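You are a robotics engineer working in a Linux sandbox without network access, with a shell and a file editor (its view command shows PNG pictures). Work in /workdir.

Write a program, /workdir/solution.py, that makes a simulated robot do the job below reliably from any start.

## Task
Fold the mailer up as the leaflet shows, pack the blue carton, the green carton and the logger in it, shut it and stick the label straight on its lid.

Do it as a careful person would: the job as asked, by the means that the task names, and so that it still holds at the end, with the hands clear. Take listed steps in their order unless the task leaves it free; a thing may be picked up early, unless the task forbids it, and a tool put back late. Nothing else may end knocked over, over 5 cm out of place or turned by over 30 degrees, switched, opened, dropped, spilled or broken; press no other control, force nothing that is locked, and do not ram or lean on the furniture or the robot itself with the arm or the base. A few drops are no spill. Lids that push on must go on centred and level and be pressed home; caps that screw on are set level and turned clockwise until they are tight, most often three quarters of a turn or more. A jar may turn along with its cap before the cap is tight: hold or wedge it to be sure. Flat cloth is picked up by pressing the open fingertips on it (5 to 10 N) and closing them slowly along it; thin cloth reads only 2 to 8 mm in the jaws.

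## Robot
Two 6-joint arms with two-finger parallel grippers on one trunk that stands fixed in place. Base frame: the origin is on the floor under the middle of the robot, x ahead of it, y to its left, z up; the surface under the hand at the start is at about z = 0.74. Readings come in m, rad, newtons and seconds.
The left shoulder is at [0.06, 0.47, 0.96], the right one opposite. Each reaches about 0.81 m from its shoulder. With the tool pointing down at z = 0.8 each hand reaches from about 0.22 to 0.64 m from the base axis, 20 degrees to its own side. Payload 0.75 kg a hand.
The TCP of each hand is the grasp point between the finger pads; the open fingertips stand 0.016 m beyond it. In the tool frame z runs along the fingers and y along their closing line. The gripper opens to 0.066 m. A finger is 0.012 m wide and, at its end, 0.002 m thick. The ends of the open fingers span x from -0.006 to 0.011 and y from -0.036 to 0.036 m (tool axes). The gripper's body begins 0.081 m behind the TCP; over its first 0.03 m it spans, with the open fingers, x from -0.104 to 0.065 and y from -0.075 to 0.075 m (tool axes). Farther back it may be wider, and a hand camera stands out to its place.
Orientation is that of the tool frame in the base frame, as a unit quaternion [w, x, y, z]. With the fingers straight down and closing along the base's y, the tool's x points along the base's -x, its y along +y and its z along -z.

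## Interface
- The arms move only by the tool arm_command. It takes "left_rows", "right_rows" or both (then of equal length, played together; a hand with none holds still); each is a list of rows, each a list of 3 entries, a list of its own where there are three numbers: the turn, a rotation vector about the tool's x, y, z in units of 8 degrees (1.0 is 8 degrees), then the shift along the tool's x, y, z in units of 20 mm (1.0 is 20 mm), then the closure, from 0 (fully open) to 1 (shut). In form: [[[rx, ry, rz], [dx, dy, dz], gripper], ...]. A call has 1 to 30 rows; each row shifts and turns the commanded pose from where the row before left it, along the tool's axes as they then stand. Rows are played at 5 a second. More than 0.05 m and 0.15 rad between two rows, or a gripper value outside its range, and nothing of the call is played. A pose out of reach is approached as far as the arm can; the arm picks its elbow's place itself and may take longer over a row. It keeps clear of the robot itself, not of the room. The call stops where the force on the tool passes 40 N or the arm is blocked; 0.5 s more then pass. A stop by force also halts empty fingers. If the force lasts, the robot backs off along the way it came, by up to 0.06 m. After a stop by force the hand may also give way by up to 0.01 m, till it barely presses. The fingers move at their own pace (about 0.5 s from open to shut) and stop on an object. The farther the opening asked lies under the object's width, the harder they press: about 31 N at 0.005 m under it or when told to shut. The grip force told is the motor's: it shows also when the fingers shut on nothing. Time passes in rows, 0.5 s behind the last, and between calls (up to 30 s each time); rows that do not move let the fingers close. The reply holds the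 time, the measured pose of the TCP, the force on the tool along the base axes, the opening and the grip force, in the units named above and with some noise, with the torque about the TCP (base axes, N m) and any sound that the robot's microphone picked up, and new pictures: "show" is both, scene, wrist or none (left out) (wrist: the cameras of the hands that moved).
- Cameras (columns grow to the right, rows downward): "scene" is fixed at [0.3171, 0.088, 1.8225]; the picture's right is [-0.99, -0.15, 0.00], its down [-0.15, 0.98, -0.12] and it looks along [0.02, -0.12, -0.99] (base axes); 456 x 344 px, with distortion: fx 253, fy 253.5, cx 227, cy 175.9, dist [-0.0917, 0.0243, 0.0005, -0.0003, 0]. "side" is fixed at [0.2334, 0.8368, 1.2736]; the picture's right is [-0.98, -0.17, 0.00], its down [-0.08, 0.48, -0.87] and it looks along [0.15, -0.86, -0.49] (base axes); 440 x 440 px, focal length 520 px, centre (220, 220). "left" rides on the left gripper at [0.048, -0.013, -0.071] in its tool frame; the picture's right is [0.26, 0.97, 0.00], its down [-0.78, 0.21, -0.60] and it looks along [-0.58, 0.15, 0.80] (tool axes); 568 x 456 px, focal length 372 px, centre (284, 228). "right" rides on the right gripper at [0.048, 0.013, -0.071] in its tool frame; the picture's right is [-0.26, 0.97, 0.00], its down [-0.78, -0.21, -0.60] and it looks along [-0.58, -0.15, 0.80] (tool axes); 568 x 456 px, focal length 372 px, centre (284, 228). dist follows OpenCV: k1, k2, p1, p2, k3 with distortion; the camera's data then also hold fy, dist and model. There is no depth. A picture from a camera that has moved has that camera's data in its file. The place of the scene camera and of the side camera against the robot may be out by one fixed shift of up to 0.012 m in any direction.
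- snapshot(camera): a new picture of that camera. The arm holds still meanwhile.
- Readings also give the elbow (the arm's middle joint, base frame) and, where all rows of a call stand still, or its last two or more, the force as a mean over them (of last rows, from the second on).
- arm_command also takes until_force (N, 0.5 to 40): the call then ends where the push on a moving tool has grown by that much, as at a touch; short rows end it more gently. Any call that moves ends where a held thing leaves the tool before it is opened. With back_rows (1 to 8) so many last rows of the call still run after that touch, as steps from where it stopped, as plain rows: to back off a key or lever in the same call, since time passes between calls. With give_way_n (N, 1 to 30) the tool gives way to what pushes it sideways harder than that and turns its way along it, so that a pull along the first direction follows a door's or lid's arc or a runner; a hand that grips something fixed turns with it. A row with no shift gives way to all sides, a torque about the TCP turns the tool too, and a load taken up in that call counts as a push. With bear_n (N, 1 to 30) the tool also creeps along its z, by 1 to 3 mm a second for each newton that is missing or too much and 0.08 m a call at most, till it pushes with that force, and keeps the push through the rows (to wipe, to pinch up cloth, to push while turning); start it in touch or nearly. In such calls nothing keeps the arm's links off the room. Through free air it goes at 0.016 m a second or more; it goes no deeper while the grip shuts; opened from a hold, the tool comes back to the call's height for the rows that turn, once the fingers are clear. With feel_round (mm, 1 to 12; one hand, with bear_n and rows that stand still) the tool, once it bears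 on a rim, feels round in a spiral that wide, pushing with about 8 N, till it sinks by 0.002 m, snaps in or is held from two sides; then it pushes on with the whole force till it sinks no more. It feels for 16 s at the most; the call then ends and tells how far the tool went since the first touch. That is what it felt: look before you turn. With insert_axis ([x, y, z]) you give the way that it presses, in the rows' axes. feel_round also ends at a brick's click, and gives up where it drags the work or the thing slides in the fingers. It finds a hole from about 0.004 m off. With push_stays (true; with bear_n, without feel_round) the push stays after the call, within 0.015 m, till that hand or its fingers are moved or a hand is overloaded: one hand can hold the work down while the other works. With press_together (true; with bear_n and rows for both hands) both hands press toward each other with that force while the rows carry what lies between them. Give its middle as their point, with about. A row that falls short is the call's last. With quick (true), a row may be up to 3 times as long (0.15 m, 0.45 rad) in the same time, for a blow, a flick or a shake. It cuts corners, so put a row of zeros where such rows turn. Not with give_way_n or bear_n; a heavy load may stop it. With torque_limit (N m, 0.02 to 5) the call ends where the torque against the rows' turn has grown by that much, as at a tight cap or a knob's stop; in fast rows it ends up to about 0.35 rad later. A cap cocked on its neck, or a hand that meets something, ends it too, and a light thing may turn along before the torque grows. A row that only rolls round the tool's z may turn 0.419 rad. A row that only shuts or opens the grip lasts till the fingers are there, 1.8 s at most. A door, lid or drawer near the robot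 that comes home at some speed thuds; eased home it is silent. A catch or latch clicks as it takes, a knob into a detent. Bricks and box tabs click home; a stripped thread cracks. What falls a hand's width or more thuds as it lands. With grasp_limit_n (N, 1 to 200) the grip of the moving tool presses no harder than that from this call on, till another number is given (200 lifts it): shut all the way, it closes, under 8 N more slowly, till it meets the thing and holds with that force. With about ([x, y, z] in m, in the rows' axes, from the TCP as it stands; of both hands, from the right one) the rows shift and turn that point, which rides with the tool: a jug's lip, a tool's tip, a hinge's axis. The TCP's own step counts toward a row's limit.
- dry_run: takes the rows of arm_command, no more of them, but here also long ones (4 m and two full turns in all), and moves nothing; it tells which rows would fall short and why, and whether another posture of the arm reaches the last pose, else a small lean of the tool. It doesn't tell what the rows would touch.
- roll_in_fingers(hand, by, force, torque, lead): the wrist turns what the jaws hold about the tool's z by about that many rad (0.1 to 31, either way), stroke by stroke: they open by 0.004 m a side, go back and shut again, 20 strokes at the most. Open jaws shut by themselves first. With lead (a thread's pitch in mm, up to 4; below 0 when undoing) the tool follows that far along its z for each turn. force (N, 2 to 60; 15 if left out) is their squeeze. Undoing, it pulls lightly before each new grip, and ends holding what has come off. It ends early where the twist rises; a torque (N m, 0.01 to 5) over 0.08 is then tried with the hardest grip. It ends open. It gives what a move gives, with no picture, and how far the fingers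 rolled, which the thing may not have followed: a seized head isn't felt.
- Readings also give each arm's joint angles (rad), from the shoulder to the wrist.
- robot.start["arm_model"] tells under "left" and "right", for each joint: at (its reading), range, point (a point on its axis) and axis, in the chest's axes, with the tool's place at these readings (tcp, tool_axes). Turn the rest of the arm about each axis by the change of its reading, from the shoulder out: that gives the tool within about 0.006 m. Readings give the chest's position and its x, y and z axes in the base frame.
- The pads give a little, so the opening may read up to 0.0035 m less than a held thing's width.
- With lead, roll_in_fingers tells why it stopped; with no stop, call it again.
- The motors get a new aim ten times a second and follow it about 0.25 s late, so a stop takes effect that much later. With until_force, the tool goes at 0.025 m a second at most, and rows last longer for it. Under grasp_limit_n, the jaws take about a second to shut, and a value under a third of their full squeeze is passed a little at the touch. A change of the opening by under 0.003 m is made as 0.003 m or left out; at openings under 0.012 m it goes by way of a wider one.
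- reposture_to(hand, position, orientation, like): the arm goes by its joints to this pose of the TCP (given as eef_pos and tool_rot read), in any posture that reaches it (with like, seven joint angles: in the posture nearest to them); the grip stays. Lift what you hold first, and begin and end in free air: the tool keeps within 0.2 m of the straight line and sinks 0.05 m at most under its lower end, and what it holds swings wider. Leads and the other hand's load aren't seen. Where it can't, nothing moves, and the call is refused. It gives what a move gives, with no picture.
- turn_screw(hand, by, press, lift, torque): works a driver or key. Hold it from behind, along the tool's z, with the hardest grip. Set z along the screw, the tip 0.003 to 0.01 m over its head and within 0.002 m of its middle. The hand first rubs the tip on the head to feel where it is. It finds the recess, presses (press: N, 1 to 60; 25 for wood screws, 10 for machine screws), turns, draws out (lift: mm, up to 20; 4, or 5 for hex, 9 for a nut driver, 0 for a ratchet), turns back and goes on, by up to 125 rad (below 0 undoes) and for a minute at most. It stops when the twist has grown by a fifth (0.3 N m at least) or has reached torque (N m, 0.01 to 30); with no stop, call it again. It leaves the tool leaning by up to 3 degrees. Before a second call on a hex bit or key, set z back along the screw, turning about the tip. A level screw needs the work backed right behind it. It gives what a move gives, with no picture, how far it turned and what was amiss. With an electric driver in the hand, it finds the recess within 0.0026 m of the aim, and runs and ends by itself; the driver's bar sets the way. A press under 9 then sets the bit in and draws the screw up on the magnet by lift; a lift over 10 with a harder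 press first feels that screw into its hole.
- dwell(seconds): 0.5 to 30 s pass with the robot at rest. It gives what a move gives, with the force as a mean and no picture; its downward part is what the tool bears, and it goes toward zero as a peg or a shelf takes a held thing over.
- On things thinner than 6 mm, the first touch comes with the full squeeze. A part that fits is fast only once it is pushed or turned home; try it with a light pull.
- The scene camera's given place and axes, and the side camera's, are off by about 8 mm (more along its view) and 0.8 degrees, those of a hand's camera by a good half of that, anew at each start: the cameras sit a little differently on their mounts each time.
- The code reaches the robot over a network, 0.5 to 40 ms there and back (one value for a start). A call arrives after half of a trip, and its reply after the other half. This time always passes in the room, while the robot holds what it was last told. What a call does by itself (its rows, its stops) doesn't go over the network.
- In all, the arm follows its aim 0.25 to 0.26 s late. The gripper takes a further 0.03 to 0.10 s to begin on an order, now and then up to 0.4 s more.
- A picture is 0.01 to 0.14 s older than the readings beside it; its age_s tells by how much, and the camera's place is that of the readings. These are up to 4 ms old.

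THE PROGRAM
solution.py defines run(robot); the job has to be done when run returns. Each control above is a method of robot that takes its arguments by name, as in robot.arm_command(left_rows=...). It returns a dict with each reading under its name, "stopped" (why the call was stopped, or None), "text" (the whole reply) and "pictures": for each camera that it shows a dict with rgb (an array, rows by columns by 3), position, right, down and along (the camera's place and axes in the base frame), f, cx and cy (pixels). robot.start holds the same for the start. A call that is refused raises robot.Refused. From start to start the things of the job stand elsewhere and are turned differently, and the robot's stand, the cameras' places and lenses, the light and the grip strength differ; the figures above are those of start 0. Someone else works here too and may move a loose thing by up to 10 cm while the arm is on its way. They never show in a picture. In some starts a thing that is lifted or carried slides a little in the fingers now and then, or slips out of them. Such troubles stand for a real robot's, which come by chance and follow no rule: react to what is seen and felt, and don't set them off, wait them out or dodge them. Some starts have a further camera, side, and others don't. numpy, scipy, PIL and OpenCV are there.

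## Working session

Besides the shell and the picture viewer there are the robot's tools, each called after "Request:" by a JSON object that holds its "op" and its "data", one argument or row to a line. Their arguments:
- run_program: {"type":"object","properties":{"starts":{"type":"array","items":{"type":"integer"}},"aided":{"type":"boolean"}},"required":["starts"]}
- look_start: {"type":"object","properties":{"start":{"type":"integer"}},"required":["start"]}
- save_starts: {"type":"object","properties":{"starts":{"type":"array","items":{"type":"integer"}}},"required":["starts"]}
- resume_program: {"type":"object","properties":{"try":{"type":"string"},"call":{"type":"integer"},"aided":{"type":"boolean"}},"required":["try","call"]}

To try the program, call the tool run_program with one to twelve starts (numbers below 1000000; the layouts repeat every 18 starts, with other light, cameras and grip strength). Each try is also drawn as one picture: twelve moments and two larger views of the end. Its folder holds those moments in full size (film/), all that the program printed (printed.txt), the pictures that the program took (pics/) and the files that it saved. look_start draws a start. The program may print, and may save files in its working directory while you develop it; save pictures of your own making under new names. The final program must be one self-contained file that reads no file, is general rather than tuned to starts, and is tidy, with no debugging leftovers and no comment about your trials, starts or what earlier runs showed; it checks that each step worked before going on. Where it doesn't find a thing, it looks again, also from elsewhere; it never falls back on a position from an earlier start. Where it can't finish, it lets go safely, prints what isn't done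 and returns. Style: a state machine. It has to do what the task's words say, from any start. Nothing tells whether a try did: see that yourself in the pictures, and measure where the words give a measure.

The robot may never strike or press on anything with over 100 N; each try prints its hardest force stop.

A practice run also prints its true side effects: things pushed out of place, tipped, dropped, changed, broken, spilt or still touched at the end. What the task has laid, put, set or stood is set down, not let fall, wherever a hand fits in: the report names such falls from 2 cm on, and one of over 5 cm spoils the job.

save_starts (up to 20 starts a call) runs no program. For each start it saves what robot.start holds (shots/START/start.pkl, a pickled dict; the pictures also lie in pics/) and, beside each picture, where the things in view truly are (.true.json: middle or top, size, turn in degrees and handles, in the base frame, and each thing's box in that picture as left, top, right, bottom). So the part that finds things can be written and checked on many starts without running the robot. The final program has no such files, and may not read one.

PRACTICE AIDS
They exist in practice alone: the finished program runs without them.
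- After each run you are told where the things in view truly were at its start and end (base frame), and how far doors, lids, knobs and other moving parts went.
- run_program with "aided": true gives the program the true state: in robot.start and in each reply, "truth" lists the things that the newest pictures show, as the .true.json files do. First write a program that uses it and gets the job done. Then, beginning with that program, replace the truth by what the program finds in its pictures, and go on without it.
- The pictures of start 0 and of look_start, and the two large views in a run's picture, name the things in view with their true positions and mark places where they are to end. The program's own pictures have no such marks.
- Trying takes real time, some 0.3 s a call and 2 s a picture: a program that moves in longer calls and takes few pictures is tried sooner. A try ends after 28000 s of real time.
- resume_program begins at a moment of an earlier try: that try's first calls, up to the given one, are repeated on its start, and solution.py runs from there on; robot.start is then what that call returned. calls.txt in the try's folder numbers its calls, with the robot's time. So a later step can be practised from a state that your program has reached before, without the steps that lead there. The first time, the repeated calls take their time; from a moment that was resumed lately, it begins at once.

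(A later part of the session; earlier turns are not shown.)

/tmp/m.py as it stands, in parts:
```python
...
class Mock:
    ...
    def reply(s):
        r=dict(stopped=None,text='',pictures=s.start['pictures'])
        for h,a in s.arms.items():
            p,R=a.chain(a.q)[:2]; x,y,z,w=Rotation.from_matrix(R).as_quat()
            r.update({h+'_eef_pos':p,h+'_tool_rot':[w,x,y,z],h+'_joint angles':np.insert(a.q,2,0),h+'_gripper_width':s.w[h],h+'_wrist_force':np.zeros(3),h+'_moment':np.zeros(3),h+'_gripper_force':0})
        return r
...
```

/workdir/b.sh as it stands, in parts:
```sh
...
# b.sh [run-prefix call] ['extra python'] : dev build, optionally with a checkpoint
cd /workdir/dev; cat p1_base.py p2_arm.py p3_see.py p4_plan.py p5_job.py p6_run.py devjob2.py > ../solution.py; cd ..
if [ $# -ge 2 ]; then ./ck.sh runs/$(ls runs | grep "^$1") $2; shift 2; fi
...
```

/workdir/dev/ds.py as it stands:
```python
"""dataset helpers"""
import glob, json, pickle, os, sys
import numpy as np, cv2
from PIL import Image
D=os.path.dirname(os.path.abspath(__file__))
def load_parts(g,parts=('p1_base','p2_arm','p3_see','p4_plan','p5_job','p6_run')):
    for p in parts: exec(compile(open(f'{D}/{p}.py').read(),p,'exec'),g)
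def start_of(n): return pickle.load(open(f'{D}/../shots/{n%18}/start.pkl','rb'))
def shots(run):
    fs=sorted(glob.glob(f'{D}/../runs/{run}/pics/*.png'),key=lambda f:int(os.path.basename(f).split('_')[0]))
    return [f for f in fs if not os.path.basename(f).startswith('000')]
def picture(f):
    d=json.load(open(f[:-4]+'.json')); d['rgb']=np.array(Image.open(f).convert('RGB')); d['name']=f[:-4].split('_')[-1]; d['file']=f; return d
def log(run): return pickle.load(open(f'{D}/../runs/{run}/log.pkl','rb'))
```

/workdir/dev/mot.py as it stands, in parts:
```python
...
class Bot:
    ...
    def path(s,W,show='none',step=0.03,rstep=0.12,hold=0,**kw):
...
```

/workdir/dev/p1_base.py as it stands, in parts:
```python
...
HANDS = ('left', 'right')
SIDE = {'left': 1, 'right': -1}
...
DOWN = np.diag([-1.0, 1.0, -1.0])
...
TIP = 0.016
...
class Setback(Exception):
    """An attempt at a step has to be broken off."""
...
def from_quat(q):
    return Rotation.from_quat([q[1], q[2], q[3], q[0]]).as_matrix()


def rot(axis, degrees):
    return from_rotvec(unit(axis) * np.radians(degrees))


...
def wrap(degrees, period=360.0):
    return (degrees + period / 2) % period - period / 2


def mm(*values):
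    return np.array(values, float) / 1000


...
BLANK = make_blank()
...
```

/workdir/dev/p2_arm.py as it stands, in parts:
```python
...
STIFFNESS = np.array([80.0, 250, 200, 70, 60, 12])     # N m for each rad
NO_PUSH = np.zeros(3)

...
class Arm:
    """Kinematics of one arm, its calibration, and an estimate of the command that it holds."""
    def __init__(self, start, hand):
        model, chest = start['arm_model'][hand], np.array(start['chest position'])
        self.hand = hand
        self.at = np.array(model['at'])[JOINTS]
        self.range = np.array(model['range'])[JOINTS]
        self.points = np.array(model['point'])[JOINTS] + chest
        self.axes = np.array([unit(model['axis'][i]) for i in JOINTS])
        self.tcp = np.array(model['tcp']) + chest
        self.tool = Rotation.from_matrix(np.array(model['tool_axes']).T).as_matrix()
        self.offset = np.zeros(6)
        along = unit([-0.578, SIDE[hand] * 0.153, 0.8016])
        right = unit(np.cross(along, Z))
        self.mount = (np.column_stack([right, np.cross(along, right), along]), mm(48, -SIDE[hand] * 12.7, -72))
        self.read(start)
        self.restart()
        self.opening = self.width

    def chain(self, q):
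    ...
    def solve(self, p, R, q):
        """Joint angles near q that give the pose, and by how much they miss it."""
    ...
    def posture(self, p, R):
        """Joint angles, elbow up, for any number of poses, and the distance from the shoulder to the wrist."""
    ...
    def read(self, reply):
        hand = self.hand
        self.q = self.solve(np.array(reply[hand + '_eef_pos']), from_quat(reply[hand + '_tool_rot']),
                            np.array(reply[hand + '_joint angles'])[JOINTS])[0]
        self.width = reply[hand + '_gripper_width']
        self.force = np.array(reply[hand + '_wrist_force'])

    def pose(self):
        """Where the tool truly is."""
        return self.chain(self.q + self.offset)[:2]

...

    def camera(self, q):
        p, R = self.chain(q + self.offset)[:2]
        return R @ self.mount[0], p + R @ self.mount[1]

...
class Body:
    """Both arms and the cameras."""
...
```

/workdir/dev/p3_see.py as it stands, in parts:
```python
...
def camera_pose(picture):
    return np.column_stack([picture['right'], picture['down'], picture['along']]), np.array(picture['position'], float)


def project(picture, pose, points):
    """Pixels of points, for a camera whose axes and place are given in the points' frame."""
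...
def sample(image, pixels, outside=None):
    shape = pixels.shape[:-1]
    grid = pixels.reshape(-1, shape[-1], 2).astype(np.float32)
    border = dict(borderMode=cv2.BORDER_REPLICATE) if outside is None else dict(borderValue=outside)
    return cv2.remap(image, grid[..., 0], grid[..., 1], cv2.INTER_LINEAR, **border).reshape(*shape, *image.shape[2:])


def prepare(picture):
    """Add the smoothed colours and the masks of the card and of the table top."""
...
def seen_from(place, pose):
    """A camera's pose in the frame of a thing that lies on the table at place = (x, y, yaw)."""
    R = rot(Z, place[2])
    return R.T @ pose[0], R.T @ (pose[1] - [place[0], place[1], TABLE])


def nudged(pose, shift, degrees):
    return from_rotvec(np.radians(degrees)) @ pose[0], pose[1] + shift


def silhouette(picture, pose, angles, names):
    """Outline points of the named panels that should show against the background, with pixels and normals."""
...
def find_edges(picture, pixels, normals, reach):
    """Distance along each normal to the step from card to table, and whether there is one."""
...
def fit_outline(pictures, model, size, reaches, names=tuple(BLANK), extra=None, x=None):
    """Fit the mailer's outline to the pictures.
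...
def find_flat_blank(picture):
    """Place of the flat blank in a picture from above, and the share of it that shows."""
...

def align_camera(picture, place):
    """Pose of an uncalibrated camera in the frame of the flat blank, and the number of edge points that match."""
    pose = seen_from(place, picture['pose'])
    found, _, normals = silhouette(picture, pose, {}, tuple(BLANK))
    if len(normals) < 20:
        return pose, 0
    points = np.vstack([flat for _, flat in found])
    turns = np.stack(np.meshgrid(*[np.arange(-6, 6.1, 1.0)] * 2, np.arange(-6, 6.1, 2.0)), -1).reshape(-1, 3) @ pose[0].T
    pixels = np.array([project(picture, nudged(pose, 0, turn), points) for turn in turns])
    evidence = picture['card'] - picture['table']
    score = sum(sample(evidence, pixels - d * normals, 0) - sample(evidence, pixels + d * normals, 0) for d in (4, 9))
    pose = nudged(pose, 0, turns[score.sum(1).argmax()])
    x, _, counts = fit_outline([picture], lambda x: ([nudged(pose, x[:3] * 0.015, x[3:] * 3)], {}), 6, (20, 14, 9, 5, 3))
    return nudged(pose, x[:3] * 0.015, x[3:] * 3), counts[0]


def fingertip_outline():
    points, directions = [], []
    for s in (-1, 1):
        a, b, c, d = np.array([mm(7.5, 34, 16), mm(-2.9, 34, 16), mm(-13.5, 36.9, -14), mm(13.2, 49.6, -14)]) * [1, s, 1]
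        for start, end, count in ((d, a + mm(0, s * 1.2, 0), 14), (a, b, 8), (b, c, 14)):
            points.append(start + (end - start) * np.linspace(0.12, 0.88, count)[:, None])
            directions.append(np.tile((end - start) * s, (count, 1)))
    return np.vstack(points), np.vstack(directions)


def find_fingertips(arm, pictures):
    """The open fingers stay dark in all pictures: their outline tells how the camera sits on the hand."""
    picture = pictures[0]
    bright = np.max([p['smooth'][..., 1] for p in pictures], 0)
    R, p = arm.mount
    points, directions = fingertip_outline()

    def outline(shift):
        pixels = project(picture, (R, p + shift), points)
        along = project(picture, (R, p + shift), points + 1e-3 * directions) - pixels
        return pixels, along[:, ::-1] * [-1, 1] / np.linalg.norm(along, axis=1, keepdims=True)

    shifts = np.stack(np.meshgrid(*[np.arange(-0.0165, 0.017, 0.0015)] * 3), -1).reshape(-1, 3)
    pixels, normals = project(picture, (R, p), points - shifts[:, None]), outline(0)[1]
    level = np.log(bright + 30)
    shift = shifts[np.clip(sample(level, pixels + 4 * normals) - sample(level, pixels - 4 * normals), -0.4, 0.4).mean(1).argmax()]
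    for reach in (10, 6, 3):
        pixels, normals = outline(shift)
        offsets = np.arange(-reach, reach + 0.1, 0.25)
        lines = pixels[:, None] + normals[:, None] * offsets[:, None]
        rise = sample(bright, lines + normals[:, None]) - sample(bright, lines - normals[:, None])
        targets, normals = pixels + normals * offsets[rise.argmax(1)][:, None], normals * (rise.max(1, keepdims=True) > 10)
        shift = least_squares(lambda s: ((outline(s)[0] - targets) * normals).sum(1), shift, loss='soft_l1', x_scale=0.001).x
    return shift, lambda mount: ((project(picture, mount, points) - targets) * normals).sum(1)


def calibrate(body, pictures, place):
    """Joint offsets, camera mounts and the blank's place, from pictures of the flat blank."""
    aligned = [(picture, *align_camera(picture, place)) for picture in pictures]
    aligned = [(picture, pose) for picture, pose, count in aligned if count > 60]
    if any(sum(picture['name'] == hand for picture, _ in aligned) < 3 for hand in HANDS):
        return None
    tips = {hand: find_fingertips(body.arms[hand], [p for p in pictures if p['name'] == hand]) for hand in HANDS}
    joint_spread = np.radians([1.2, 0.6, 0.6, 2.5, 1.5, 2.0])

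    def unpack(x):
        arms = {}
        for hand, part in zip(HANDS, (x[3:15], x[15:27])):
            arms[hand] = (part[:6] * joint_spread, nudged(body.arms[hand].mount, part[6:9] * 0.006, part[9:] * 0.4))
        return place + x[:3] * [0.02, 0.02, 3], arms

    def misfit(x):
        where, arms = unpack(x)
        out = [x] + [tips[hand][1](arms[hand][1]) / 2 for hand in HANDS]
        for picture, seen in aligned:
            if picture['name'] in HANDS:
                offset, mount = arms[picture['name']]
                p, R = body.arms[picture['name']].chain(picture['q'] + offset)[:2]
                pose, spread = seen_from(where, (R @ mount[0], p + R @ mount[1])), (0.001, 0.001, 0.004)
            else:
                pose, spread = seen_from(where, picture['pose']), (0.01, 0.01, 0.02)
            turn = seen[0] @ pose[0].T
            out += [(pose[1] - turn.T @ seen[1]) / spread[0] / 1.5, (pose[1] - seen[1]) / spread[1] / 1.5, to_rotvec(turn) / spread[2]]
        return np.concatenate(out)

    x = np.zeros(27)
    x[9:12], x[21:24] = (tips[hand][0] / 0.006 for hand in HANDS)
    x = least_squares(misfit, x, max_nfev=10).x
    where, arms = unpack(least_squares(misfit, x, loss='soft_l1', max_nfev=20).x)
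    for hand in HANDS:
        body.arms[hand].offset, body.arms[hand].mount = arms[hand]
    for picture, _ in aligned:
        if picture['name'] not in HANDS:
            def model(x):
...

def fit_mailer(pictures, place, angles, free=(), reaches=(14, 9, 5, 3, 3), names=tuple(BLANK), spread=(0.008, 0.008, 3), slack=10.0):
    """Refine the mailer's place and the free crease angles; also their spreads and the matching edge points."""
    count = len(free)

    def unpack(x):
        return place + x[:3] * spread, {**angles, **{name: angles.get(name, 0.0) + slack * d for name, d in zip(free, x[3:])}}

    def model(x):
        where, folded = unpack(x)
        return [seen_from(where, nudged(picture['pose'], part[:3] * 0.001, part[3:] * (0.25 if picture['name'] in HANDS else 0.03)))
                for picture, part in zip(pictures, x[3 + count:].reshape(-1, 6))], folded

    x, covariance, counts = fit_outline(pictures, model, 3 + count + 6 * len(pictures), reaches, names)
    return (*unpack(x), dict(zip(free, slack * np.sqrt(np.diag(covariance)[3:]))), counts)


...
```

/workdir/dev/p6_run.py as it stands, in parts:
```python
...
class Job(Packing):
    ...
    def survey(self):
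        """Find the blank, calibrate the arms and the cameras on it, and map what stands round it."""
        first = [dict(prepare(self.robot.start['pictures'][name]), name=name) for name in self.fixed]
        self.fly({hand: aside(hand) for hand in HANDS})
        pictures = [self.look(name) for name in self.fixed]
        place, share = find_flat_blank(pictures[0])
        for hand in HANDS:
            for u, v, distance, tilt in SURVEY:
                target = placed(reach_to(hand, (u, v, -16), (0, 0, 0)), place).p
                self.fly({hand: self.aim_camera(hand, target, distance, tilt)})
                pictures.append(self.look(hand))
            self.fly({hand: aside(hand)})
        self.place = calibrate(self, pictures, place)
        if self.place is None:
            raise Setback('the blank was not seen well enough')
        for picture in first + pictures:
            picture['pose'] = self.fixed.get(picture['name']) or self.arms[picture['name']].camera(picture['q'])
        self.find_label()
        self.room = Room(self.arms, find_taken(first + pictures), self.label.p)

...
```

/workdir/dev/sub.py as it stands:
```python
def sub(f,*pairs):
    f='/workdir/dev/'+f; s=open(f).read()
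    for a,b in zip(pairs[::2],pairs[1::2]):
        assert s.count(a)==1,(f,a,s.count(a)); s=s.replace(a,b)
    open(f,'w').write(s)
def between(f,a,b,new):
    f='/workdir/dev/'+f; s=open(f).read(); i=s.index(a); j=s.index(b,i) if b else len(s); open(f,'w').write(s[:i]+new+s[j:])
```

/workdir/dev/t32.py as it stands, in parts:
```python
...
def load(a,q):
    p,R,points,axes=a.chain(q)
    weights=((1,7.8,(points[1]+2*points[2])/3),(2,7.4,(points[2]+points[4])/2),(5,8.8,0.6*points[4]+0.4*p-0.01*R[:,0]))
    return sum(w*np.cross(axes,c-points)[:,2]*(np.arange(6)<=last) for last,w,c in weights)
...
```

```bash
cd /workdir/dev; cat > t33.py <<'E'
import ds; from ds import *
load_parts(globals())
np.set_printoptions(linewidth=220,suppress=True,precision=1)
C=pickle.load(open('/tmp/cal.pkl','rb'))
def fit(run,h):
    d=C[run]; st=start_of(int(run.split('start')[1])); a=Arm(st,h)
    items=[i for i in d['items'] if i['name']==h]
    S=np.radians([1.5,1,1,2.5,2.5,2.5])
    def res(v,prior=True):
        out=[]; where=d['place']+[0,0,0.3*v[15]]
        for k,i in enumerate(items):
            off=v[:6]*S+v[16+6*k:22+6*k]*np.radians([.03,.03,.03,.15,.15,.3])
            p,R=a.chain(i['q']+off)[:2]; m=nudged(a.mount,d['tips'][h]+mm(0,0,2.5)+v[6:9]*0.001,v[9:12]*0.5)
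            p=p+v[12:15]*0.008
            out.append(((project(i['cam'],seen_from(where,(R@m[0],p+R@m[1])),i['pts'])-i['tar'])*i['nor']).sum(1))
        return np.concatenate([o/1 for o in out]+[v]) if prior else out
    s=least_squares(res,np.zeros(16+6*len(items)),max_nfev=15); v=s.x; r=res(s.x,False)
    err=lambda q:1000*(a.chain(q+v[:6]*S)[0]+v[12:15]*.008-a.chain(q)[0])
    print(run[4:].ljust(7),h[0],'rms %.2f'%np.concatenate(r).std(),'off',np.degrees(v[:6]*S),'m',v[6:9],'s',v[12:15]*8,'e0',err(a.q),'e1',err(a.posture(np.array([.4,SIDE[h]*.1,.8]),DOWN)[0]))
    if len(sys.argv)>1:
        for k,i in enumerate(items): print('       ',np.degrees(i['q']).round(0),(v[16+6*k:22+6*k]*[.03,.03,.03,.15,.15,.3]*100).round(0))
for run in C:
    for h in HANDS: fit(run,h)
E
time python3 t33.py; python3 t33.py v | sed -n '43,49p;99,126p'
```

```text
start0  l rms 0.34 off [ 0.3 -0.1  0.1 -1.9  0.2 -4.7] m [-0.3  0.  -0.8] s [-0.7 -3.6 -2. ] e0 [ 2.3  0.5 -1.9] e1 [ 1.2 -0.4 -1.7]
start0  r rms 0.36 off [ 0.3 -0.1 -0.  -0.1  1.8 -0.1] m [-0.1 -0.6  0.3] s [7.8 0.4 0.8] e0 [ 3.  -4.3  1.6] e1 [ 2.1 -2.6  1.5]
start1  l rms 0.32 off [-1.  -0.2  0.1  1.6 -2.1  1.5] m [ 0.5 -0.3  0.1] s [-10.7  -1.4  -1.8] e0 [-3.9 -2.4 -0.7] e1 [-2.8 -4.1 -0.1]
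start1  r rms 0.37 off [ 0.1 -0.2 -0.2  1.9 -1.2  0.7] m [-0.6 -0.3  0.3] s [ 0.9 -4.3 -0.8] e0 [-2.5  3.6  2.5] e1 [0.4 4.5 2.3]
start3  l rms 0.33 off [ 0.2 -0.3  0.1  0.2 -0.1  1.9] m [0.9 0.2 0. ] s [ 2.7  0.2 -1.4] e0 [ 0.7 -0.8 -0.2] e1 [ 1.2 -1.7  0.3]
start3  r rms 0.38 off [-0.4  0.  -0.   0.2 -0.3  0.1] m [ 0.3 -0.4  0.3] s [-3.2  1.4  0.5] e0 [-0.1  1.   0.6] e1 [-0.2  0.2  0.6]
start5  l rms 0.37 off [ 0.4 -0.4  0.4  0.3 -0.6  0.2] m [ 0.9  0.6 -0.5] s [ 3.1  1.5 -0.5] e0 [ 2.7 -2.   0.1] e1 [ 0.7 -1.9  1.1]
start5  r rms 0.37 off [ 0.2 -0.2  0.5 -1.4 -0.   0.1] m [ 0.5 -0.9  0.3] s [0.8 3.7 1.8] e0 [2.2 0.4 1. ] e1 [0.9 0.2 1.3]
start8  l rms 0.34 off [ 0.1 -0.2  0.5 -1.6 -1.  -2.5] m [-0.1  0.3 -0.7] s [-4.2 -3.7 -1.2] e0 [-1.3  0.6 -2.4] e1 [-0.4 -1.7 -1.3]
start8  r rms 0.38 off [ 0.5  0.4 -0.2 -0.8 -3.3  4.3] m [-0.5 -0.2 -0.4] s [-9.   1.5  0.8] e0 [-5.7 13.4 -1.5] e1 [-2.7 11.4 -1.2]
start9  l rms 0.35 off [-0.3 -0.  -0.2  0.5  1.4 -1.7] m [-0.2  0.3 -0.5] s [ 2.2 -1.5 -1. ] e0 [-1.2  0.3  0.2] e1 [0.6 1.9 0.1]
start9  r rms 0.36 off [ 0.6  0.3  0.  -2.   1.4  2.8] m [-0.6 -0.4  1.1] s [4.2 2.6 3. ] e0 [ 3.3 -2.1  0.4] e1 [ 1.  -2.1  0.5]
start10 l rms 0.39 off [-0.  -0.2  0.3  1.3 -0.1 -1.1] m [ 0.3  0.9 -0.4] s [3.7 1.3 0.5] e0 [ 1.1 -2.3  0.3] e1 [ 0.4 -0.6  1. ]
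start10 r rms 0.35 off [ 0.4  0.  -0.4 -1.6  0.6 -2. ] m [ 0.3 -1.1  0.8] s [-1.2  2.9 -1.1] e0 [0.2 1.4 0.9] e1 [-0.1  2.1  0.6]
start12 l rms 0.38 off [ 0.6  0.4 -0.7 -0.6  0.2  0.9] m [ 0.3 -0.3 -0.5] s [-1.2  0.6 -0.2] e0 [ 1.8 -0.   1.4] e1 [-1.8 -3.3 -0.7]
start12 r rms 0.34 off [-0.3  0.2 -0.   0.7 -0.7 -2.7] m [-0.2 -0.6  0.4] s [-2.8 -0.   2.4] e0 [-1.6  2.1  0.5] e1 [-1.2  1.2  0.7]
start17 l rms 0.37 off [ 1.6  0.3 -0.4 -4.5 -1.4 -0.2] m [-0.3  1.1 -1.1] s [-4.  -3.2 -0.4] e0 [ 5.1 -2.4  0.7] e1 [-0.3 -9.  -0.4]
start17 r rms 0.39 off [-1.2  0.5 -0.3  1.8  1.8  1.8] m [-0.  -0.3 -0.2] s [1.  1.9 1.8] e0 [ 3.  -4.5 -1.1] e1 [ 0.8 -5.4 -1.2]
start5  l rms 0.37 off [ 0.4 -0.4  0.4  0.3 -0.6  0.2] m [ 0.9  0.6 -0.5] s [ 3.1  1.5 -0.5] e0 [ 2.7 -2.   0.1] e1 [ 0.7 -1.9  1.1]
        [61. 20. 85.  0. 74. 61.] [ 0. -0. -0.  2. -5. -8.]
        [44. 31. 81. 21. 77. 71.] [-0. -0. -0.  2.  1. -9.]
        [ 33.  12. 106.  22.  61. -59.] [ 0.  1.  1. -2. -1.  5.]
        [ 25.  27. 106.  54.  69. -17.] [ 0.  1.  1. -5. 11.  5.]
        [ 37.  31.  86.  16.  78. -84.] [ 0. -1. -1.  5.  3. -3.]
        [ 56. -18. 119.   2.  67.  -9.] [-0. -1. -1. -2. -8. 10.]
start12 l rms 0.38 off [ 0.6  0.4 -0.7 -0.6  0.2  0.9] m [ 0.3 -0.3 -0.5] s [-1.2  0.6 -0.2] e0 [ 1.8 -0.   1.4] e1 [-1.8 -3.3 -0.7]
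        [ 49.   9. 102.   0.  69.  49.] [-1.  1.  0.  3. -8. -3.]
        [31. 25. 91. 19. 77. 58.] [-0. -1. -1. -3.  2. -9.]
        [ 17.  11. 108.  22.  65. -75.] [-0.  0.  0. -4.  1.  8.]
        [ 10.  28. 104.  46.  78. -24.] [ 1.  2.  2. -5.  7. -3.]
        [ 24.  27.  91.  13.  79. -97.] [ 1. -0. -0.  9. -4. -3.]
        [ 34. -24. 126.   7.  68. -33.] [-1. -1. -1. -1.  2. 11.]
start12 r rms 0.34 off [-0.3  0.2 -0.   0.7 -0.7 -2.7] m [-0.2 -0.6  0.4] s [-2.8 -0.   2.4] e0 [-1.6  2.1  0.5] e1 [-1.2  1.2  0.7]
        [63. 42. 48.  0. 89. 62.] [-1.  1.  1.  1. -0.  4.]
        [49. 50. 46. 21. 91. 81.] [-0. -1. -0. -1.  2. -2.]
        [ 42.  31.  76.  20.  68. -46.] [-0.  0. -0.  1. -4.  1.]
        [34. 42. 78. 54. 71. -1.] [-0. -0. -0.  3. -9. -4.]
        [ 43.  52.  47.  17.  93. -74.] [ 1.  0.  0. -2.  3. -7.]
        [61.  7. 92.  0. 69. -1.] [ 0. -1. -0. -1.  9.  4.]
start17 l rms 0.37 off [ 1.6  0.3 -0.4 -4.5 -1.4 -0.2] m [-0.3  1.1 -1.1] s [-4.  -3.2 -0.4] e0 [ 5.1 -2.4  0.7] e1 [-0.3 -9.  -0.4]
        [52. 15. 94.  0. 71. 51.] [-0. -0. -1.  8. -5.  0.]
        [35. 29. 84. 20. 80. 63.] [-0. -1. -1. -1.  2. -8.]
        [ 22.  14. 104.  22.  65. -69.] [ 1.  0.  1. -2.  4.  3.]
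        [ 15.  30. 101.  48.  77. -20.] [ -0.   2.   2. -15.   3.  -4.]
        [ 28.  31.  85.  13.  80. -92.] [-0. -1. -1.  3.  1. -2.]
        [ 41. -15. 116.   9.  70. -23.] [-1. -1. -1.  5. -5. 11.]
start17 r rms 0.39 off [-1.2  0.5 -0.3  1.8  1.8  1.8] m [-0.  -0.3 -0.2] s [1.  1.9 1.8] e0 [ 3.  -4.5 -1.1] e1 [ 0.8 -5.4 -1.2]
        [61. 40. 53. -0. 87. 61.] [-1.  4.  3. -1.  3.  9.]
        [46. 50. 45. 21. 92. 79.] [ 0.  0.  0. -5.  4.  8.]
        [ 38.  26.  85.  21.  66. -52.] [-2. -2. -1.  1. -6. -1.]
        [31. 38. 85. 54. 71. -6.] [  0.  -2.  -1.  15. -13. -10.]
        [ 41.  47.  56.  16.  90. -77.] [ 1.  0. -1. -7. -3. -3.]
        [ 56.  -4. 106.   0.  65. -12.] [ 1. -2. -0. -3. 17. -1.]
real	0m6.513s
user	0m12.032s
sys	0m0.096s
```

```bash
cd /workdir/dev; cat sub.py; cat mock2.py; cat ../ck.sh
```

```text
def sub(f,*pairs):
    f='/workdir/dev/'+f; s=open(f).read()
    for a,b in zip(pairs[::2],pairs[1::2]):
        assert s.count(a)==1,(f,a,s.count(a)); s=s.replace(a,b)
    open(f,'w').write(s)
def between(f,a,b,new):
    f='/workdir/dev/'+f; s=open(f).read(); i=s.index(a); j=s.index(b,i) if b else len(s); open(f,'w').write(s[:i]+new+s[j:])
"""kinematic dry run of the whole job over the saved starts"""
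import runpy,pickle,sys,copy,numpy as np,io,contextlib,os,json,glob,time
os.chdir('/tmp'); G=runpy.run_path('/workdir/solution.py'); g=G['run'].__globals__; globals().update({k:v for k,v in g.items() if not k.startswith('__')})
class Refused(Exception): pass
class Mock:
    Refused=Refused
    def __init__(s,n):
        s.start=pickle.load(open(f'/workdir/shots/{n}/start.pkl','rb')); s.calls=0; s.rows=0; s.worst={}
        s.start['truth']=[t for f in glob.glob(f'/workdir/shots/{n}/pics/*.true.json') for t in json.load(open(f))['things']]
    def bind(s,b):
        s.b=b; s.arms=copy.deepcopy(b.arms); s.cmd={h:a.chain(a.command)[:2] for h,a in s.arms.items()}; s.w={h:a.width for h,a in s.arms.items()}
    def reply(s):
        r=dict(stopped=None,text='',pictures=s.start['pictures'])
        for h,a in s.arms.items():
            p,R=a.chain(a.q)[:2]; x,y,z,w=Rotation.from_matrix(R).as_quat()
            r.update({h+'_eef_pos':p,h+'_tool_rot':[w,x,y,z],h+'_joint angles':np.insert(a.q,2,0),h+'_gripper_width':s.w[h],h+'_wrist_force':np.zeros(3),h+'_moment':np.zeros(3),h+'_gripper_force':0})
        return r
    def arm_command(s,**k):
        s.calls+=1; n=len(k.get('left_rows') or k.get('right_rows'))
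        for i in range(n):
            for h,a in s.arms.items():
                if not k.get(h+'_rows'): continue
                r,d,c=k[h+'_rows'][i]; r=np.radians(8)*np.array(r); d=0.02*np.array(d)
                if np.linalg.norm(d)>0.05 or np.linalg.norm(r)>0.15: raise Refused(f'row {i} {h} {np.linalg.norm(d)} {np.linalg.norm(r)}')
                p,R=s.cmd[h]; s.cmd[h]=(p+R@d,R@from_rotvec(r)); q,miss=a.solve(*s.cmd[h],a.q); a.q=q-a.softness(q)[0]; s.w[h]=0.066*(1-c)
                if miss>0.001: s.worst[s.b.state,h,'miss']=round(miss,3)
                if abs(q[4])<0.22 or abs(q[3])>2.9 or abs(q[5])>2.95 or q[4]>2.15: s.worst[s.b.state,h]=np.round(q,2)
            P={h:hand_points(s.w[h])@a.chain(a.q)[1].T+a.chain(a.q)[0] for h,a in s.arms.items()}
            d=np.linalg.norm(P['left'][:,None]-P['right'],axis=2).min()
            if d<0.02: s.worst[s.b.state,'hands']=min(round(d,3),s.worst.get((s.b.state,'hands'),1))
            if s.b.room:
                for h in P:
                    d=s.b.room.gap(P[h],not s.b.state.startswith(('pack','stick'))).min()
                    if d<0.006: s.worst[s.b.state,h,'room']=min(round(d,3),s.worst.get((s.b.state,h,'room'),1))
        s.rows+=n; return s.reply()
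    def dwell(s,**k): s.calls+=1; return s.reply()
    def snapshot(s,**k): s.calls+=1; return s.reply()
AFTER={'pry the H side flap':{'H top':8,'H inner':8},'pry the front wall':{'front':20},'raise the front wall':{'front':77},'pry the tuck flap':{'tuck':13},'raise the back wall':{'back':77},
 'fold the H back ear in':{'H back ear':80},'fold the H front ear in':{'H front ear':80},'raise the H side wall':{'H outer':40,'H top':15,'H inner':15},
 'roll the H inner wall in':{'H outer':90,'H top':82,'H inner':97,'front':88,'back':88,'H back ear':90,'H front ear':90},'fold the H wing in':{'H wing':82},'bend the tuck flap':{'tuck':53,'lid':-11},'shut the lid':{'lid':91,'tuck':88,'left wing':89,'right wing':89}}
AFTER={k.replace('H',h):{a.replace('H',h):b for a,b in v.items()} for k,v in AFTER.items() for h in HANDS}
class M(Aided):
    def look(s,name): return {}
    def measure(s,*a): pass
    def tell(s): pass
    def gauge(s,hand,low,high,t): return (low+high)/2
    def sight_held(s,name,held): return held
    def sight_held_label(s,held): return held
    def slide(s,goal): print(' s:'+s.state.replace('the ','')[:14],np.round(goal*[100,100,1]).astype(int),end=''); Job.slide(s,goal)
    def drag(s,goal): print(' d:'+s.state.replace('the ','')[:16],np.round(goal*[100,100,1]).astype(int),end=''); Job.drag(s,goal)
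for n in map(int,sys.argv[1:]):
    m=Mock(n); j=M(Spy(m)); m.bind(j); j.state='survey'; T=j.robot.truth; j.place=true_place(j.robot); print('start',n,j.place*[1000,1000,1]); t0=time.time()
    if any(k not in T for k in (*ITEMS,'label')): print('  truth incomplete'); continue
    cells=table_cells(); taken=cells[...,0]>0.68
    for th,c,half in ((true_thing(j.robot,'green carton'),(0,0),(0.065,0.115)),(true_thing(j.robot,'label'),(0.038,0),(0.065,0.065)),(true_thing(j.robot,'label'),(0,0),(0.045,0.03))):
        taken|=(np.abs(((cells-th.p)@th.R)[...,:2]-c)<half).all(-1)
    j.fly({h:aside(h) for h in HANDS})
    for h in HANDS:
        for u,v,d,tilt in SURVEY: j.fly({h:j.aim_camera(h,placed(reach_to(h,(u,v,-16),(0,0,0)),j.place).p,d,tilt)})
        j.fly({h:aside(h)})
    j.find_label(); j.room=Room(j.arms,taken,np.array(T['label']['centre'])); j.inspect()
    for st in j.states():
        j.state=st.name
        try:
            act=Job.bring(j,st.acts); c=j.room.cost(j.rehearse(act),j.place,j.angles)[0]
            if c>0.7: print('   cost',st.name,round(c,2))
            act(); j.angles.update(AFTER.get(st.name,{})); j.inspect()
        except (Setback,Refused) as e: print('   !!',st.name,e); j.holder=None; j.rehearsed=None; j.angles.update(AFTER.get(st.name,{}))
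    print('  ',m.calls,'calls',m.rows,'rows','%.0f s'%(time.time()-t0)); [print('   near limit',k,v) for k,v in m.worst.items()]
#!/bin/sh
# ck.sh runs/xxx N : embed checkpoint in solution.py
python3 -c "
import base64,zlib,sys
open('/workdir/solution.py','a').write('\nCKPT=%r\n'%base64.b64encode(zlib.compress(open('/workdir/$1/ck_$2.pkl','rb').read())).decode())"
```

```bash
cd /workdir/dev; cat mont.py; cat > t34.py <<'E'
import ds; from ds import *
run=sys.argv[1]; L=log(run); fs=shots(run)
for k,e in enumerate(L): print(k,e['kind'],e['n'],e['state'],[os.path.basename(fs[p['shot']-1])[:-4] for p in e['pictures']])
E
python3 t34.py 068_start3 | head -100 | cut -c1-120
```

```text
import sys,glob,os
from PIL import Image,ImageDraw
def mont(files,out='/workdir/v/a.png',cols=3,scale=1.0,flip=True):
    ims=[]
    for f in files:
        im=Image.open(f).convert('RGB')
        if flip and ('left' in os.path.basename(f) or 'right' in os.path.basename(f)): im=im.rotate(180)
        w=int(568*scale); im=im.resize((w,int(im.height*w/im.width)),Image.LANCZOS) if im.width/im.height>1.1 else im.resize((int(456*scale),int(456*scale)),Image.LANCZOS)
        ImageDraw.Draw(im).text((3,3),os.path.basename(f)[:-4],fill=(255,255,0)); ims.append(im)
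    w=max(i.width for i in ims);h=max(i.height for i in ims)
    W=Image.new('RGB',(w*cols,h*((len(ims)+cols-1)//cols)))
    for k,im in enumerate(ims): W.paste(im,((k%cols)*w,(k//cols)*h))
    W.save(out)
if __name__=='__main__':
    a=sys.argv[1:]; cols=int(a[0]); sc=float(a[1]); mont([f for f in a[2:] if f.endswith(".png")],cols=cols,scale=sc)
0 find label 26 None ['032_scene']
1 inspect 30 None ['034_left', '035_right', '036_scene']
2 confirm 33 pry the left side flap ['038_left', '039_right']
3 inspect 45 pry the left side flap ['052_left', '053_right', '054_scene']
4 confirm 48 pry the right side flap ['056_left', '057_right']
5 inspect 60 pry the right side flap ['071_left', '072_right', '073_scene']
6 confirm 63 pry the front wall ['075_left', '076_right']
7 inspect 71 pry the front wall ['084_left', '085_right', '086_scene']
8 confirm 74 pry the front wall ['088_left', '089_right']
9 inspect 86 pry the front wall ['102_left', '103_right', '104_scene']
10 confirm 89 raise the front wall ['106_left', '107_right']
11 inspect 97 raise the front wall ['115_left', '116_right', '117_scene']
12 confirm 100 raise the front wall ['119_left', '120_right']
13 inspect 108 raise the front wall ['127_left', '128_right', '129_scene']
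14 confirm 111 raise the front wall ['131_left', '132_right']
15 inspect 123 raise the front wall ['144_left', '145_right', '146_scene']
16 confirm 127 pry the tuck flap ['149_left', '150_right']
17 inspect 136 pry the tuck flap ['158_left', '159_right', '160_scene']
18 confirm 139 pry the tuck flap ['162_left', '163_right']
19 inspect 150 pry the tuck flap ['173_left', '174_right', '175_scene']
20 confirm 154 raise the back wall ['178_left', '179_right']
21 inspect 163 raise the back wall ['187_left', '188_right', '189_scene']
22 confirm 166 raise the back wall ['191_left', '192_right']
23 inspect 187 raise the back wall ['214_left', '215_right', '216_scene']
24 confirm 190 fold the left back ear in ['218_left', '219_right']
25 inspect 202 fold the left back ear in ['230_left', '231_right', '232_scene']
26 confirm 205 fold the left front ear in ['234_left', '235_right']
27 inspect 217 fold the left front ear in ['246_left', '247_right', '248_scene']
28 confirm 221 fold the right back ear in ['251_left', '252_right']
29 inspect 230 fold the right back ear in ['259_left', '260_right', '261_scene']
30 confirm 233 fold the right back ear in ['263_left', '264_right']
31 inspect 245 fold the right back ear in ['275_left', '276_right', '277_scene']
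32 confirm 248 fold the right back ear in ['279_left', '280_right']
33 inspect 260 fold the right back ear in ['291_left', '292_right', '293_scene']
34 confirm 263 fold the right front ear in ['295_left', '296_right']
35 inspect 275 fold the right front ear in ['307_left', '308_right', '309_scene']
36 confirm 279 raise the right side wall ['312_left', '313_right']
37 inspect 288 raise the right side wall ['320_left', '321_right', '322_scene']
38 confirm 291 raise the right side wall ['324_left', '325_right']
39 inspect 303 raise the right side wall ['336_left', '337_right', '338_scene']
40 confirm 306 raise the left side wall ['340_left', '341_right']
41 inspect 318 raise the left side wall ['352_left', '353_right', '354_scene']
42 confirm 322 roll the left inner wall in ['357_left', '358_right']
43 inspect 331 roll the left inner wall in ['365_left', '366_right', '367_scene']
44 confirm 334 roll the left inner wall in ['369_left', '370_right']
45 inspect 349 roll the left inner wall in ['384_left', '385_right', '386_scene']
46 confirm 352 lock the left side wall ['388_left', '389_right']
47 inspect 359 lock the left side wall ['394_left', '395_right', '396_scene']
48 confirm 363 roll the right inner wall in ['399_left', '400_right']
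49 inspect 372 roll the right inner wall in ['407_left', '408_right', '409_scene']
50 confirm 375 roll the right inner wall in ['411_left', '412_right']
51 inspect 389 roll the right inner wall in ['424_left', '425_right', '426_scene']
52 confirm 392 lock the right side wall ['428_left', '429_right']
53 inspect 399 lock the right side wall ['434_left', '435_right', '436_scene']
54 confirm 403 pack the logger ['439_left', '440_right']
55 inspect 412 pack the logger ['447_left', '448_right', '449_scene']
56 find item 414 pack the logger ['451_scene']
57 item 416 pack the logger ['453_left']
58 confirm 423 pack the logger ['459_left', '460_right']
59 held 426 pack the logger ['462_left', '463_right']
60 inspect 434 pack the logger ['469_left', '470_right', '471_scene']
61 find item 436 pack the green carton ['473_scene']
62 item 438 pack the green carton ['475_left']
63 confirm 445 pack the green carton ['481_left', '482_right']
64 held 448 pack the green carton ['484_left', '485_right']
65 inspect 456 pack the green carton ['491_left', '492_right', '493_scene']
66 find item 458 pack the blue carton ['495_scene']
67 item 460 pack the blue carton ['497_left']
68 confirm 467 pack the blue carton ['503_left', '504_right']
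69 held 470 pack the blue carton ['506_left', '507_right']
70 inspect 478 pack the blue carton ['513_left', '514_right', '515_scene']
71 confirm 481 fold the left wing in ['517_left', '518_right']
72 inspect 495 fold the left wing in ['530_left', '531_right', '532_scene']
73 confirm 499 fold the right wing in ['535_left', '536_right']
74 inspect 508 fold the right wing in ['543_left', '544_right', '545_scene']
75 confirm 511 fold the right wing in ['547_left', '548_right']
76 inspect 525 fold the right wing in ['560_left', '561_right', '562_scene']
77 confirm 529 bend the tuck flap ['565_left', '566_right']
78 inspect 538 bend the tuck flap ['573_left', '574_right', '575_scene']
79 confirm 541 bend the tuck flap ['577_left', '578_right']
80 inspect 554 bend the tuck flap ['589_left', '590_right', '591_scene']
81 confirm 558 shut the lid ['594_left', '595_right']
82 inspect 567 shut the lid ['602_left', '603_right', '604_scene']
83 confirm 570 shut the lid ['606_left', '607_right']
84 inspect 583 shut the lid ['618_left', '619_right', '620_scene']
85 confirm 586 stick the label on ['622_left', '623_right']
86 inspect 594 stick the label on ['629_left', '630_right', '631_scene']
87 confirm 597 stick the label on ['633_left', '634_right']
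88 inspect 605 stick the label on ['640_left', '641_right', '642_scene']
89 confirm 608 stick the label on ['644_left', '645_right']
90 inspect 616 stick the label on ['651_left', '652_right', '653_scene']
91 confirm 619 stick the label on ['655_left', '656_right']
92 inspect 627 stick the label on ['662_left', '663_right', '664_scene']
93 label 629 stick the label on ['666_right']
94 label 631 stick the label on ['668_right']
95 confirm 637 stick the label on ['673_left', '674_right']
96 held label 639 stick the label on ['675_left', '676_right']
97 inspect 644 stick the label on ['679_left', '680_right', '681_scene']
98 confirm 647 stick the label on ['683_left', '684_right']
99 inspect 655 stick the label on ['690_left', '691_right', '692_scene']
```

```bash
cd /workdir/dev; cp p3_see.py p3_v1.py; cp p5_job.py p5_v1.py; cp p6_run.py p6_v1.py; python3 - <<'E'
exec(open('sub.py').read())
sub('p2_arm.py',"        self.offset = np.zeros(6)\n","        self.offset, self.shift = np.zeros(6), np.zeros(3)\n",
"""        self.q = self.solve(np.array(reply[hand + '_eef_pos']), from_quat""","""        self.q = self.solve(reply[hand + '_eef_pos'] + self.shift, from_quat""",
"""    def pose(self):
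        \"\"\"Where the tool truly is.""","""    def adjust(self, offset, shift, mount):
        \"\"\"Take over a calibration: the joints' offsets, a shift of the whole arm and the camera's mount.\"\"\"
        self.offset, self.mount = offset, mount
        self.shift, self.points, self.tcp = self.shift + shift, self.points + shift, self.tcp + shift

    def pose(self):
        \"\"\"Where the tool truly is.""",
"""    def camera(self, q):""","""    def burden(self):
        \"\"\"The force that the tool exerts beyond its planned push, to judge by how far it lags.\"\"\"
        p, R, points, axes = self.chain(self.aim + self.offset)
        J = np.cross(axes, p + TIP * R[:, 2] - points).T
        return np.linalg.solve(J / STIFFNESS @ J.T, J @ (self.aim - self.q))

    def camera(self, q):""")
between('p3_see.py','def align_camera','def fingertip_outline','''def align_camera(picture, place):
    """Outline points of the flat blank, their pixels and normals, in the picture of an uncalibrated camera."""
    pose = seen_from(place, picture['pose'])
    found, _, normals = silhouette(picture, pose, {}, tuple(BLANK))
    if len(normals) < 20:
        return [], [], []
    points = np.vstack([flat for _, flat in found])
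    turns = np.stack(np.meshgrid(*[np.arange(-6, 6.1, 1.0)] * 2, np.arange(-6, 6.1, 2.0)), -1).reshape(-1, 3) @ pose[0].T
    pixels = np.array([project(picture, nudged(pose, 0, turn), points) for turn in turns])
    evidence = picture['card'] - picture['table']
    score = sum(sample(evidence, pixels - d * normals, 0) - sample(evidence, pixels + d * normals, 0) for d in (4, 9))
    pose = nudged(pose, 0, turns[score.sum(1).argmax()])
    x = fit_outline([picture], lambda x: ([nudged(pose, x[:3] * 0.015, x[3:] * 3)], {}), 6, (20, 14, 9, 5, 3))[0]
    found, pixels, normals = silhouette(picture, nudged(pose, x[:3] * 0.015, x[3:] * 3), {}, tuple(BLANK))
    shift, good = find_edges(picture, pixels, normals, 3)
    good &= np.abs(shift) < 1.5
    return np.vstack([flat for _, flat in found])[good], (pixels + normals * shift[:, None])[good], normals[good]


''')
between('p3_see.py','    return shift, lambda mount','def fit_mailer','''    return shift


def calibrate(body, pictures, place):
    """Calibrate the arms and the cameras on pictures of the flat blank, and return its place."""
    matches = [(picture, *align_camera(picture, place)) for picture in pictures]
    matches = [match for match in matches if len(match[1]) > 55]
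    if any(sum(match[0]['name'] == hand for match in matches) < 4 for hand in HANDS):
        raise Setback('the blank was not seen well enough')
    mounts = {hand: nudged(arm.mount, find_fingertips(arm, [p for p in pictures if p['name'] == hand]), np.zeros(3))
              for hand, arm in body.arms.items()}

    def unpack(x):
        return {hand: (np.radians([0.8, 0.4, 0.4, 2.2, 1.8, 2.5]) * part[:6], mm(5, 3, 1.5) * part[6:9],
                       nudged(mounts[hand], 0.0007 * part[9:12], 0.4 * part[12:]))
                for hand, part in zip(HANDS, x[3:33].reshape(2, 15))}

    def cameras(x):
        arms, poses = unpack(x), []
        for (picture, *_), part in zip(matches, x[33:].reshape(-1, 6)):
            if picture['name'] in HANDS:
                offset, shift, mount = arms[picture['name']]
                p, R = body.arms[picture['name']].chain(picture['q'] + offset + PLAY * part)[:2]
                poses.append((R @ mount[0], p + shift + R @ mount[1]))
            else:
                poses.append(nudged(picture['pose'], 0.008 * part[:3], 0.8 * part[3:]))
        return place + x[:3] * [0.02, 0.02, 3], poses

    def misfit(x):
        where, poses = cameras(x)
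        return np.concatenate([x] + [((project(picture, seen_from(where, pose), points) - targets) * normals).sum(1)
                                     for (picture, points, targets, normals), pose in zip(matches, poses)])

    x = least_squares(misfit, np.zeros(33 + 6 * len(matches)), max_nfev=7).x
    where, poses = cameras(x)
    for hand, calibration in unpack(x).items():
        body.arms[hand].adjust(*calibration)
    body.fixed.update({match[0]['name']: pose for match, pose in zip(matches, poses) if match[0]['name'] not in HANDS})
    return where


''')
sub('p3_see.py',"np.array([mm(7.5, 34, 16), mm(-2.9, 34, 16), mm(-13.5, 36.9, -14), mm(13.2, 49.6, -14)])","np.array([mm(7.5, 34, 13.5), mm(-2.9, 34, 13.5), mm(-13.5, 36.9, -16.5), mm(13.2, 49.6, -16.5)]) + 2 * mm(0, 0, 2.5)")
sub('p3_see.py',"np.array([mm(7.5, 34, 13.5), mm(-2.9, 34, 13.5), mm(-13.5, 36.9, -16.5), mm(13.2, 49.6, -16.5)]) + 2 * mm(0, 0, 2.5)","np.array([mm(7.5, 34, 18.5), mm(-2.9, 34, 18.5), mm(-13.5, 36.9, -11.5), mm(13.2, 49.6, -11.5)])")
sub('p2_arm.py',"NO_PUSH = np.zeros(3)","PLAY = np.radians([0.03, 0.03, 0.03, 0.12, 0.12, 0.2])     # what the calibration leaves unexplained\nNO_PUSH = np.zeros(3)")
sub('p6_run.py',"""        if self.place is None:
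            raise Setback('the blank was not seen well enough')
""","")
E
cat > t35.py <<'E'
import ds,time; from ds import *
load_parts(globals())
np.set_printoptions(linewidth=200,suppress=True,precision=1)
class R: pass
def survey(run):
    n=int(run.split('start')[1]); st=start_of(n); L=log(run); fs=shots(run); rb=R(); rb.start=st; b=Body(rb)
    last=min(p['shot'] for p in L[0]['pictures'])-1; pics=[]
    for f in fs[:last]:
        p=prepare(picture(f)); h=p['name']
        if h in HANDS:
            a=b.arms[h]; R0,p0=camera_pose(st['pictures'][h]); tp,tR=np.array(st[h+'_eef_pos']),from_quat(st[h+'_tool_rot'])
            mR,mp=tR.T@R0,tR.T@(p0-tp); Q,c=camera_pose(p); Q=Rotation.from_matrix(Q@mR.T).as_matrix(); t=c-Q@mp
            p['q']=a.solve(t,Q,a.posture(t,Q)[0])[0]; p['pose']=a.camera(p['q'])
        else: p['pose']=b.fixed[h]
        pics.append(p)
    place=calibrate(b,pics,find_flat_blank(pics[0])[0]); m=L[0]['truth']['mailer']
    return b,place,np.array([*m['centre'][:2],wrap(m['yaw']+90.,180)])
if __name__=='__main__':
  for run in ['068_start%d'%n for n in (0,1,3,5,8,9,10,12)]+['066_start17']:
    t0=time.time(); b,place,true=survey(run)
    print(run,(place-true)*[1000,1000,1],*[(np.degrees(a.offset),a.shift*1000) for a in b.arms.values()],'%.1f'%(time.time()-t0))
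E
python3 t35.py | sed 's/array//g'
```

```text
068_start0 [-5.4 -1.8 -0.4] (([ 0.6,  0. ,  0.1, -1.9,  0.1, -4.8]), ([-2.8, -3.3, -0.4])) (([-0.1, -0.2,  0.1, -0.1,  1.8, -0.2]), ([0.4, 0.7, 0.1])) 2.5
068_start1 [ 7.1 -1.3 -0.8] (([-0.5, -0. , -0. ,  1.6, -2.1,  1.4]), ([ 0.2, -0.6, -0.6])) (([-0.8, -0.3, -0. ,  1.9, -1.3,  0.6]), ([ 1.2, -1.1, -0.6])) 2.2
068_start3 [ 0.1 -0.5  0.2] (([-0.1,  0. , -0.1,  0.2, -0.1,  1.9]), ([ 0. , -1.9,  0.1])) (([-0.3, -0.1,  0. ,  0.2, -0.2,  0. ]), ([-1.9,  0.8,  0. ])) 2.3
068_start5 [ 1.3 -1.7  0.3] (([ 0.1, -0.2,  0.2,  0.3, -0.5,  0.1]), ([ 2.1, -1.1, -0. ])) (([ 0.3, -0.1,  0.3, -1.4,  0.2, -0. ]), ([2.7, 1.7, 0.9])) 2.5
068_start8 [ 2.8  0.5 -0.2] (([ 0.1,  0. ,  0.2, -1.6, -0.9, -2.5]), ([-1.4, -2.3, -0.1])) (([ 0.3,  0.2, -0. , -0.8, -3.3,  4.4]), ([-8.2,  3.4,  0.6])) 2.3
068_start9 [-3.2 -1.5 -0.2] (([-0.1,  0. , -0.1,  0.5,  1.3, -1.8]), ([ 0.6, -2. , -0.3])) (([ 0.5,  0.3, -0.2, -2.1,  1.6,  2.9]), ([-0.9,  2.3,  1.5])) 2.8
068_start10 [ 0.8 -1.3  0.2] (([-0.3, -0.1,  0.1,  1.3,  0.1, -1.2]), ([ 2.1, -0.9,  0.3])) (([ 0.4,  0. , -0.3, -1.6,  0.7, -2.3]), ([ 0.2,  2.5, -1.3])) 2.3
068_start12 [ 1.5 -0.4  0.2] (([ 0.3,  0.2, -0.4, -0.6,  0. ,  0.8]), ([-0.3, -1.8, -0.1])) (([-0.1,  0. ,  0. ,  0.7, -0.6, -2.8]), ([ 0.6, -0.6,  0.8])) 2.5
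066_start17 [-0.3  2.9  0.3] (([ 1.4,  0.2, -0.3, -4.5, -1.4, -0.3]), ([-6. , -1.8, -0.3])) (([-0.8,  0.2,  0. ,  1.9,  1.7,  1.9]), ([4.5, 3.3, 0.7])) 3.0
```

```bash
cd /workdir/dev; sed -e 's/^    print(run.*$/    FITS.append((a,h,v[:6]*S,v[12:15]*.008))/' -e 's/^C=pickle/FITS=[]; C=pickle/' t33.py > t36.py; cat >> t36.py <<'E'
out=[]
for x in (.2,.3,.4,.5,.6):
  for y in (-.1,0,.1,.2,.3,.4,.5,.6):
    for z in (.75,.85,1.0):
      for back in (0,30,60):
        e=[]
        for a,h,off,sh in FITS:
            q=a.posture(np.array([x,SIDE[h]*y,z]),rot(Y,-back)@DOWN)[0]; e.append(1000*(a.chain(q+off)[0]+sh-a.chain(q)[0]))
        e=np.sqrt((np.array(e)**2).mean(0)); out.append((np.linalg.norm(e),x,y,z,back,e))
for o in sorted(out,key=lambda o:o[0])[:12]: print(o)
E
python3 t36.py
```

```text
(np.float64(3.138363948300236), 0.4, 0.4, 1.0, 0, array([2.3, 1.8, 1.1]))
(np.float64(3.158871468622822), 0.5, 0.4, 1.0, 0, array([2.3, 1.9, 1. ]))
(np.float64(3.2108560534495654), 0.4, 0.4, 0.85, 0, array([2.5, 1.8, 0.9]))
(np.float64(3.246146626432528), 0.3, 0.4, 0.85, 0, array([2.5, 1.7, 1.1]))
(np.float64(3.2614825629288187), 0.5, 0.3, 1.0, 0, array([1.7, 2.6, 1. ]))
(np.float64(3.3362802744995457), 0.4, 0.3, 1.0, 0, array([1.8, 2.6, 1. ]))
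(np.float64(3.3971674923267714), 0.5, 0.4, 0.85, 0, array([2.5, 2.1, 1. ]))
(np.float64(3.445115144966966), 0.4, 0.3, 0.85, 0, array([1.8, 2.8, 0.9]))
(np.float64(3.4613875235939124), 0.5, 0.5, 1.0, 0, array([2.9, 1.6, 1. ]))
(np.float64(3.475278585437592), 0.4, 0.5, 1.0, 0, array([2.9, 1.5, 1.1]))
(np.float64(3.4851183538885473), 0.5, 0.3, 0.85, 0, array([1.8, 2.8, 1. ]))
(np.float64(3.513976555025242), 0.4, 0.5, 0.85, 0, array([3.2, 1.2, 1. ]))
```

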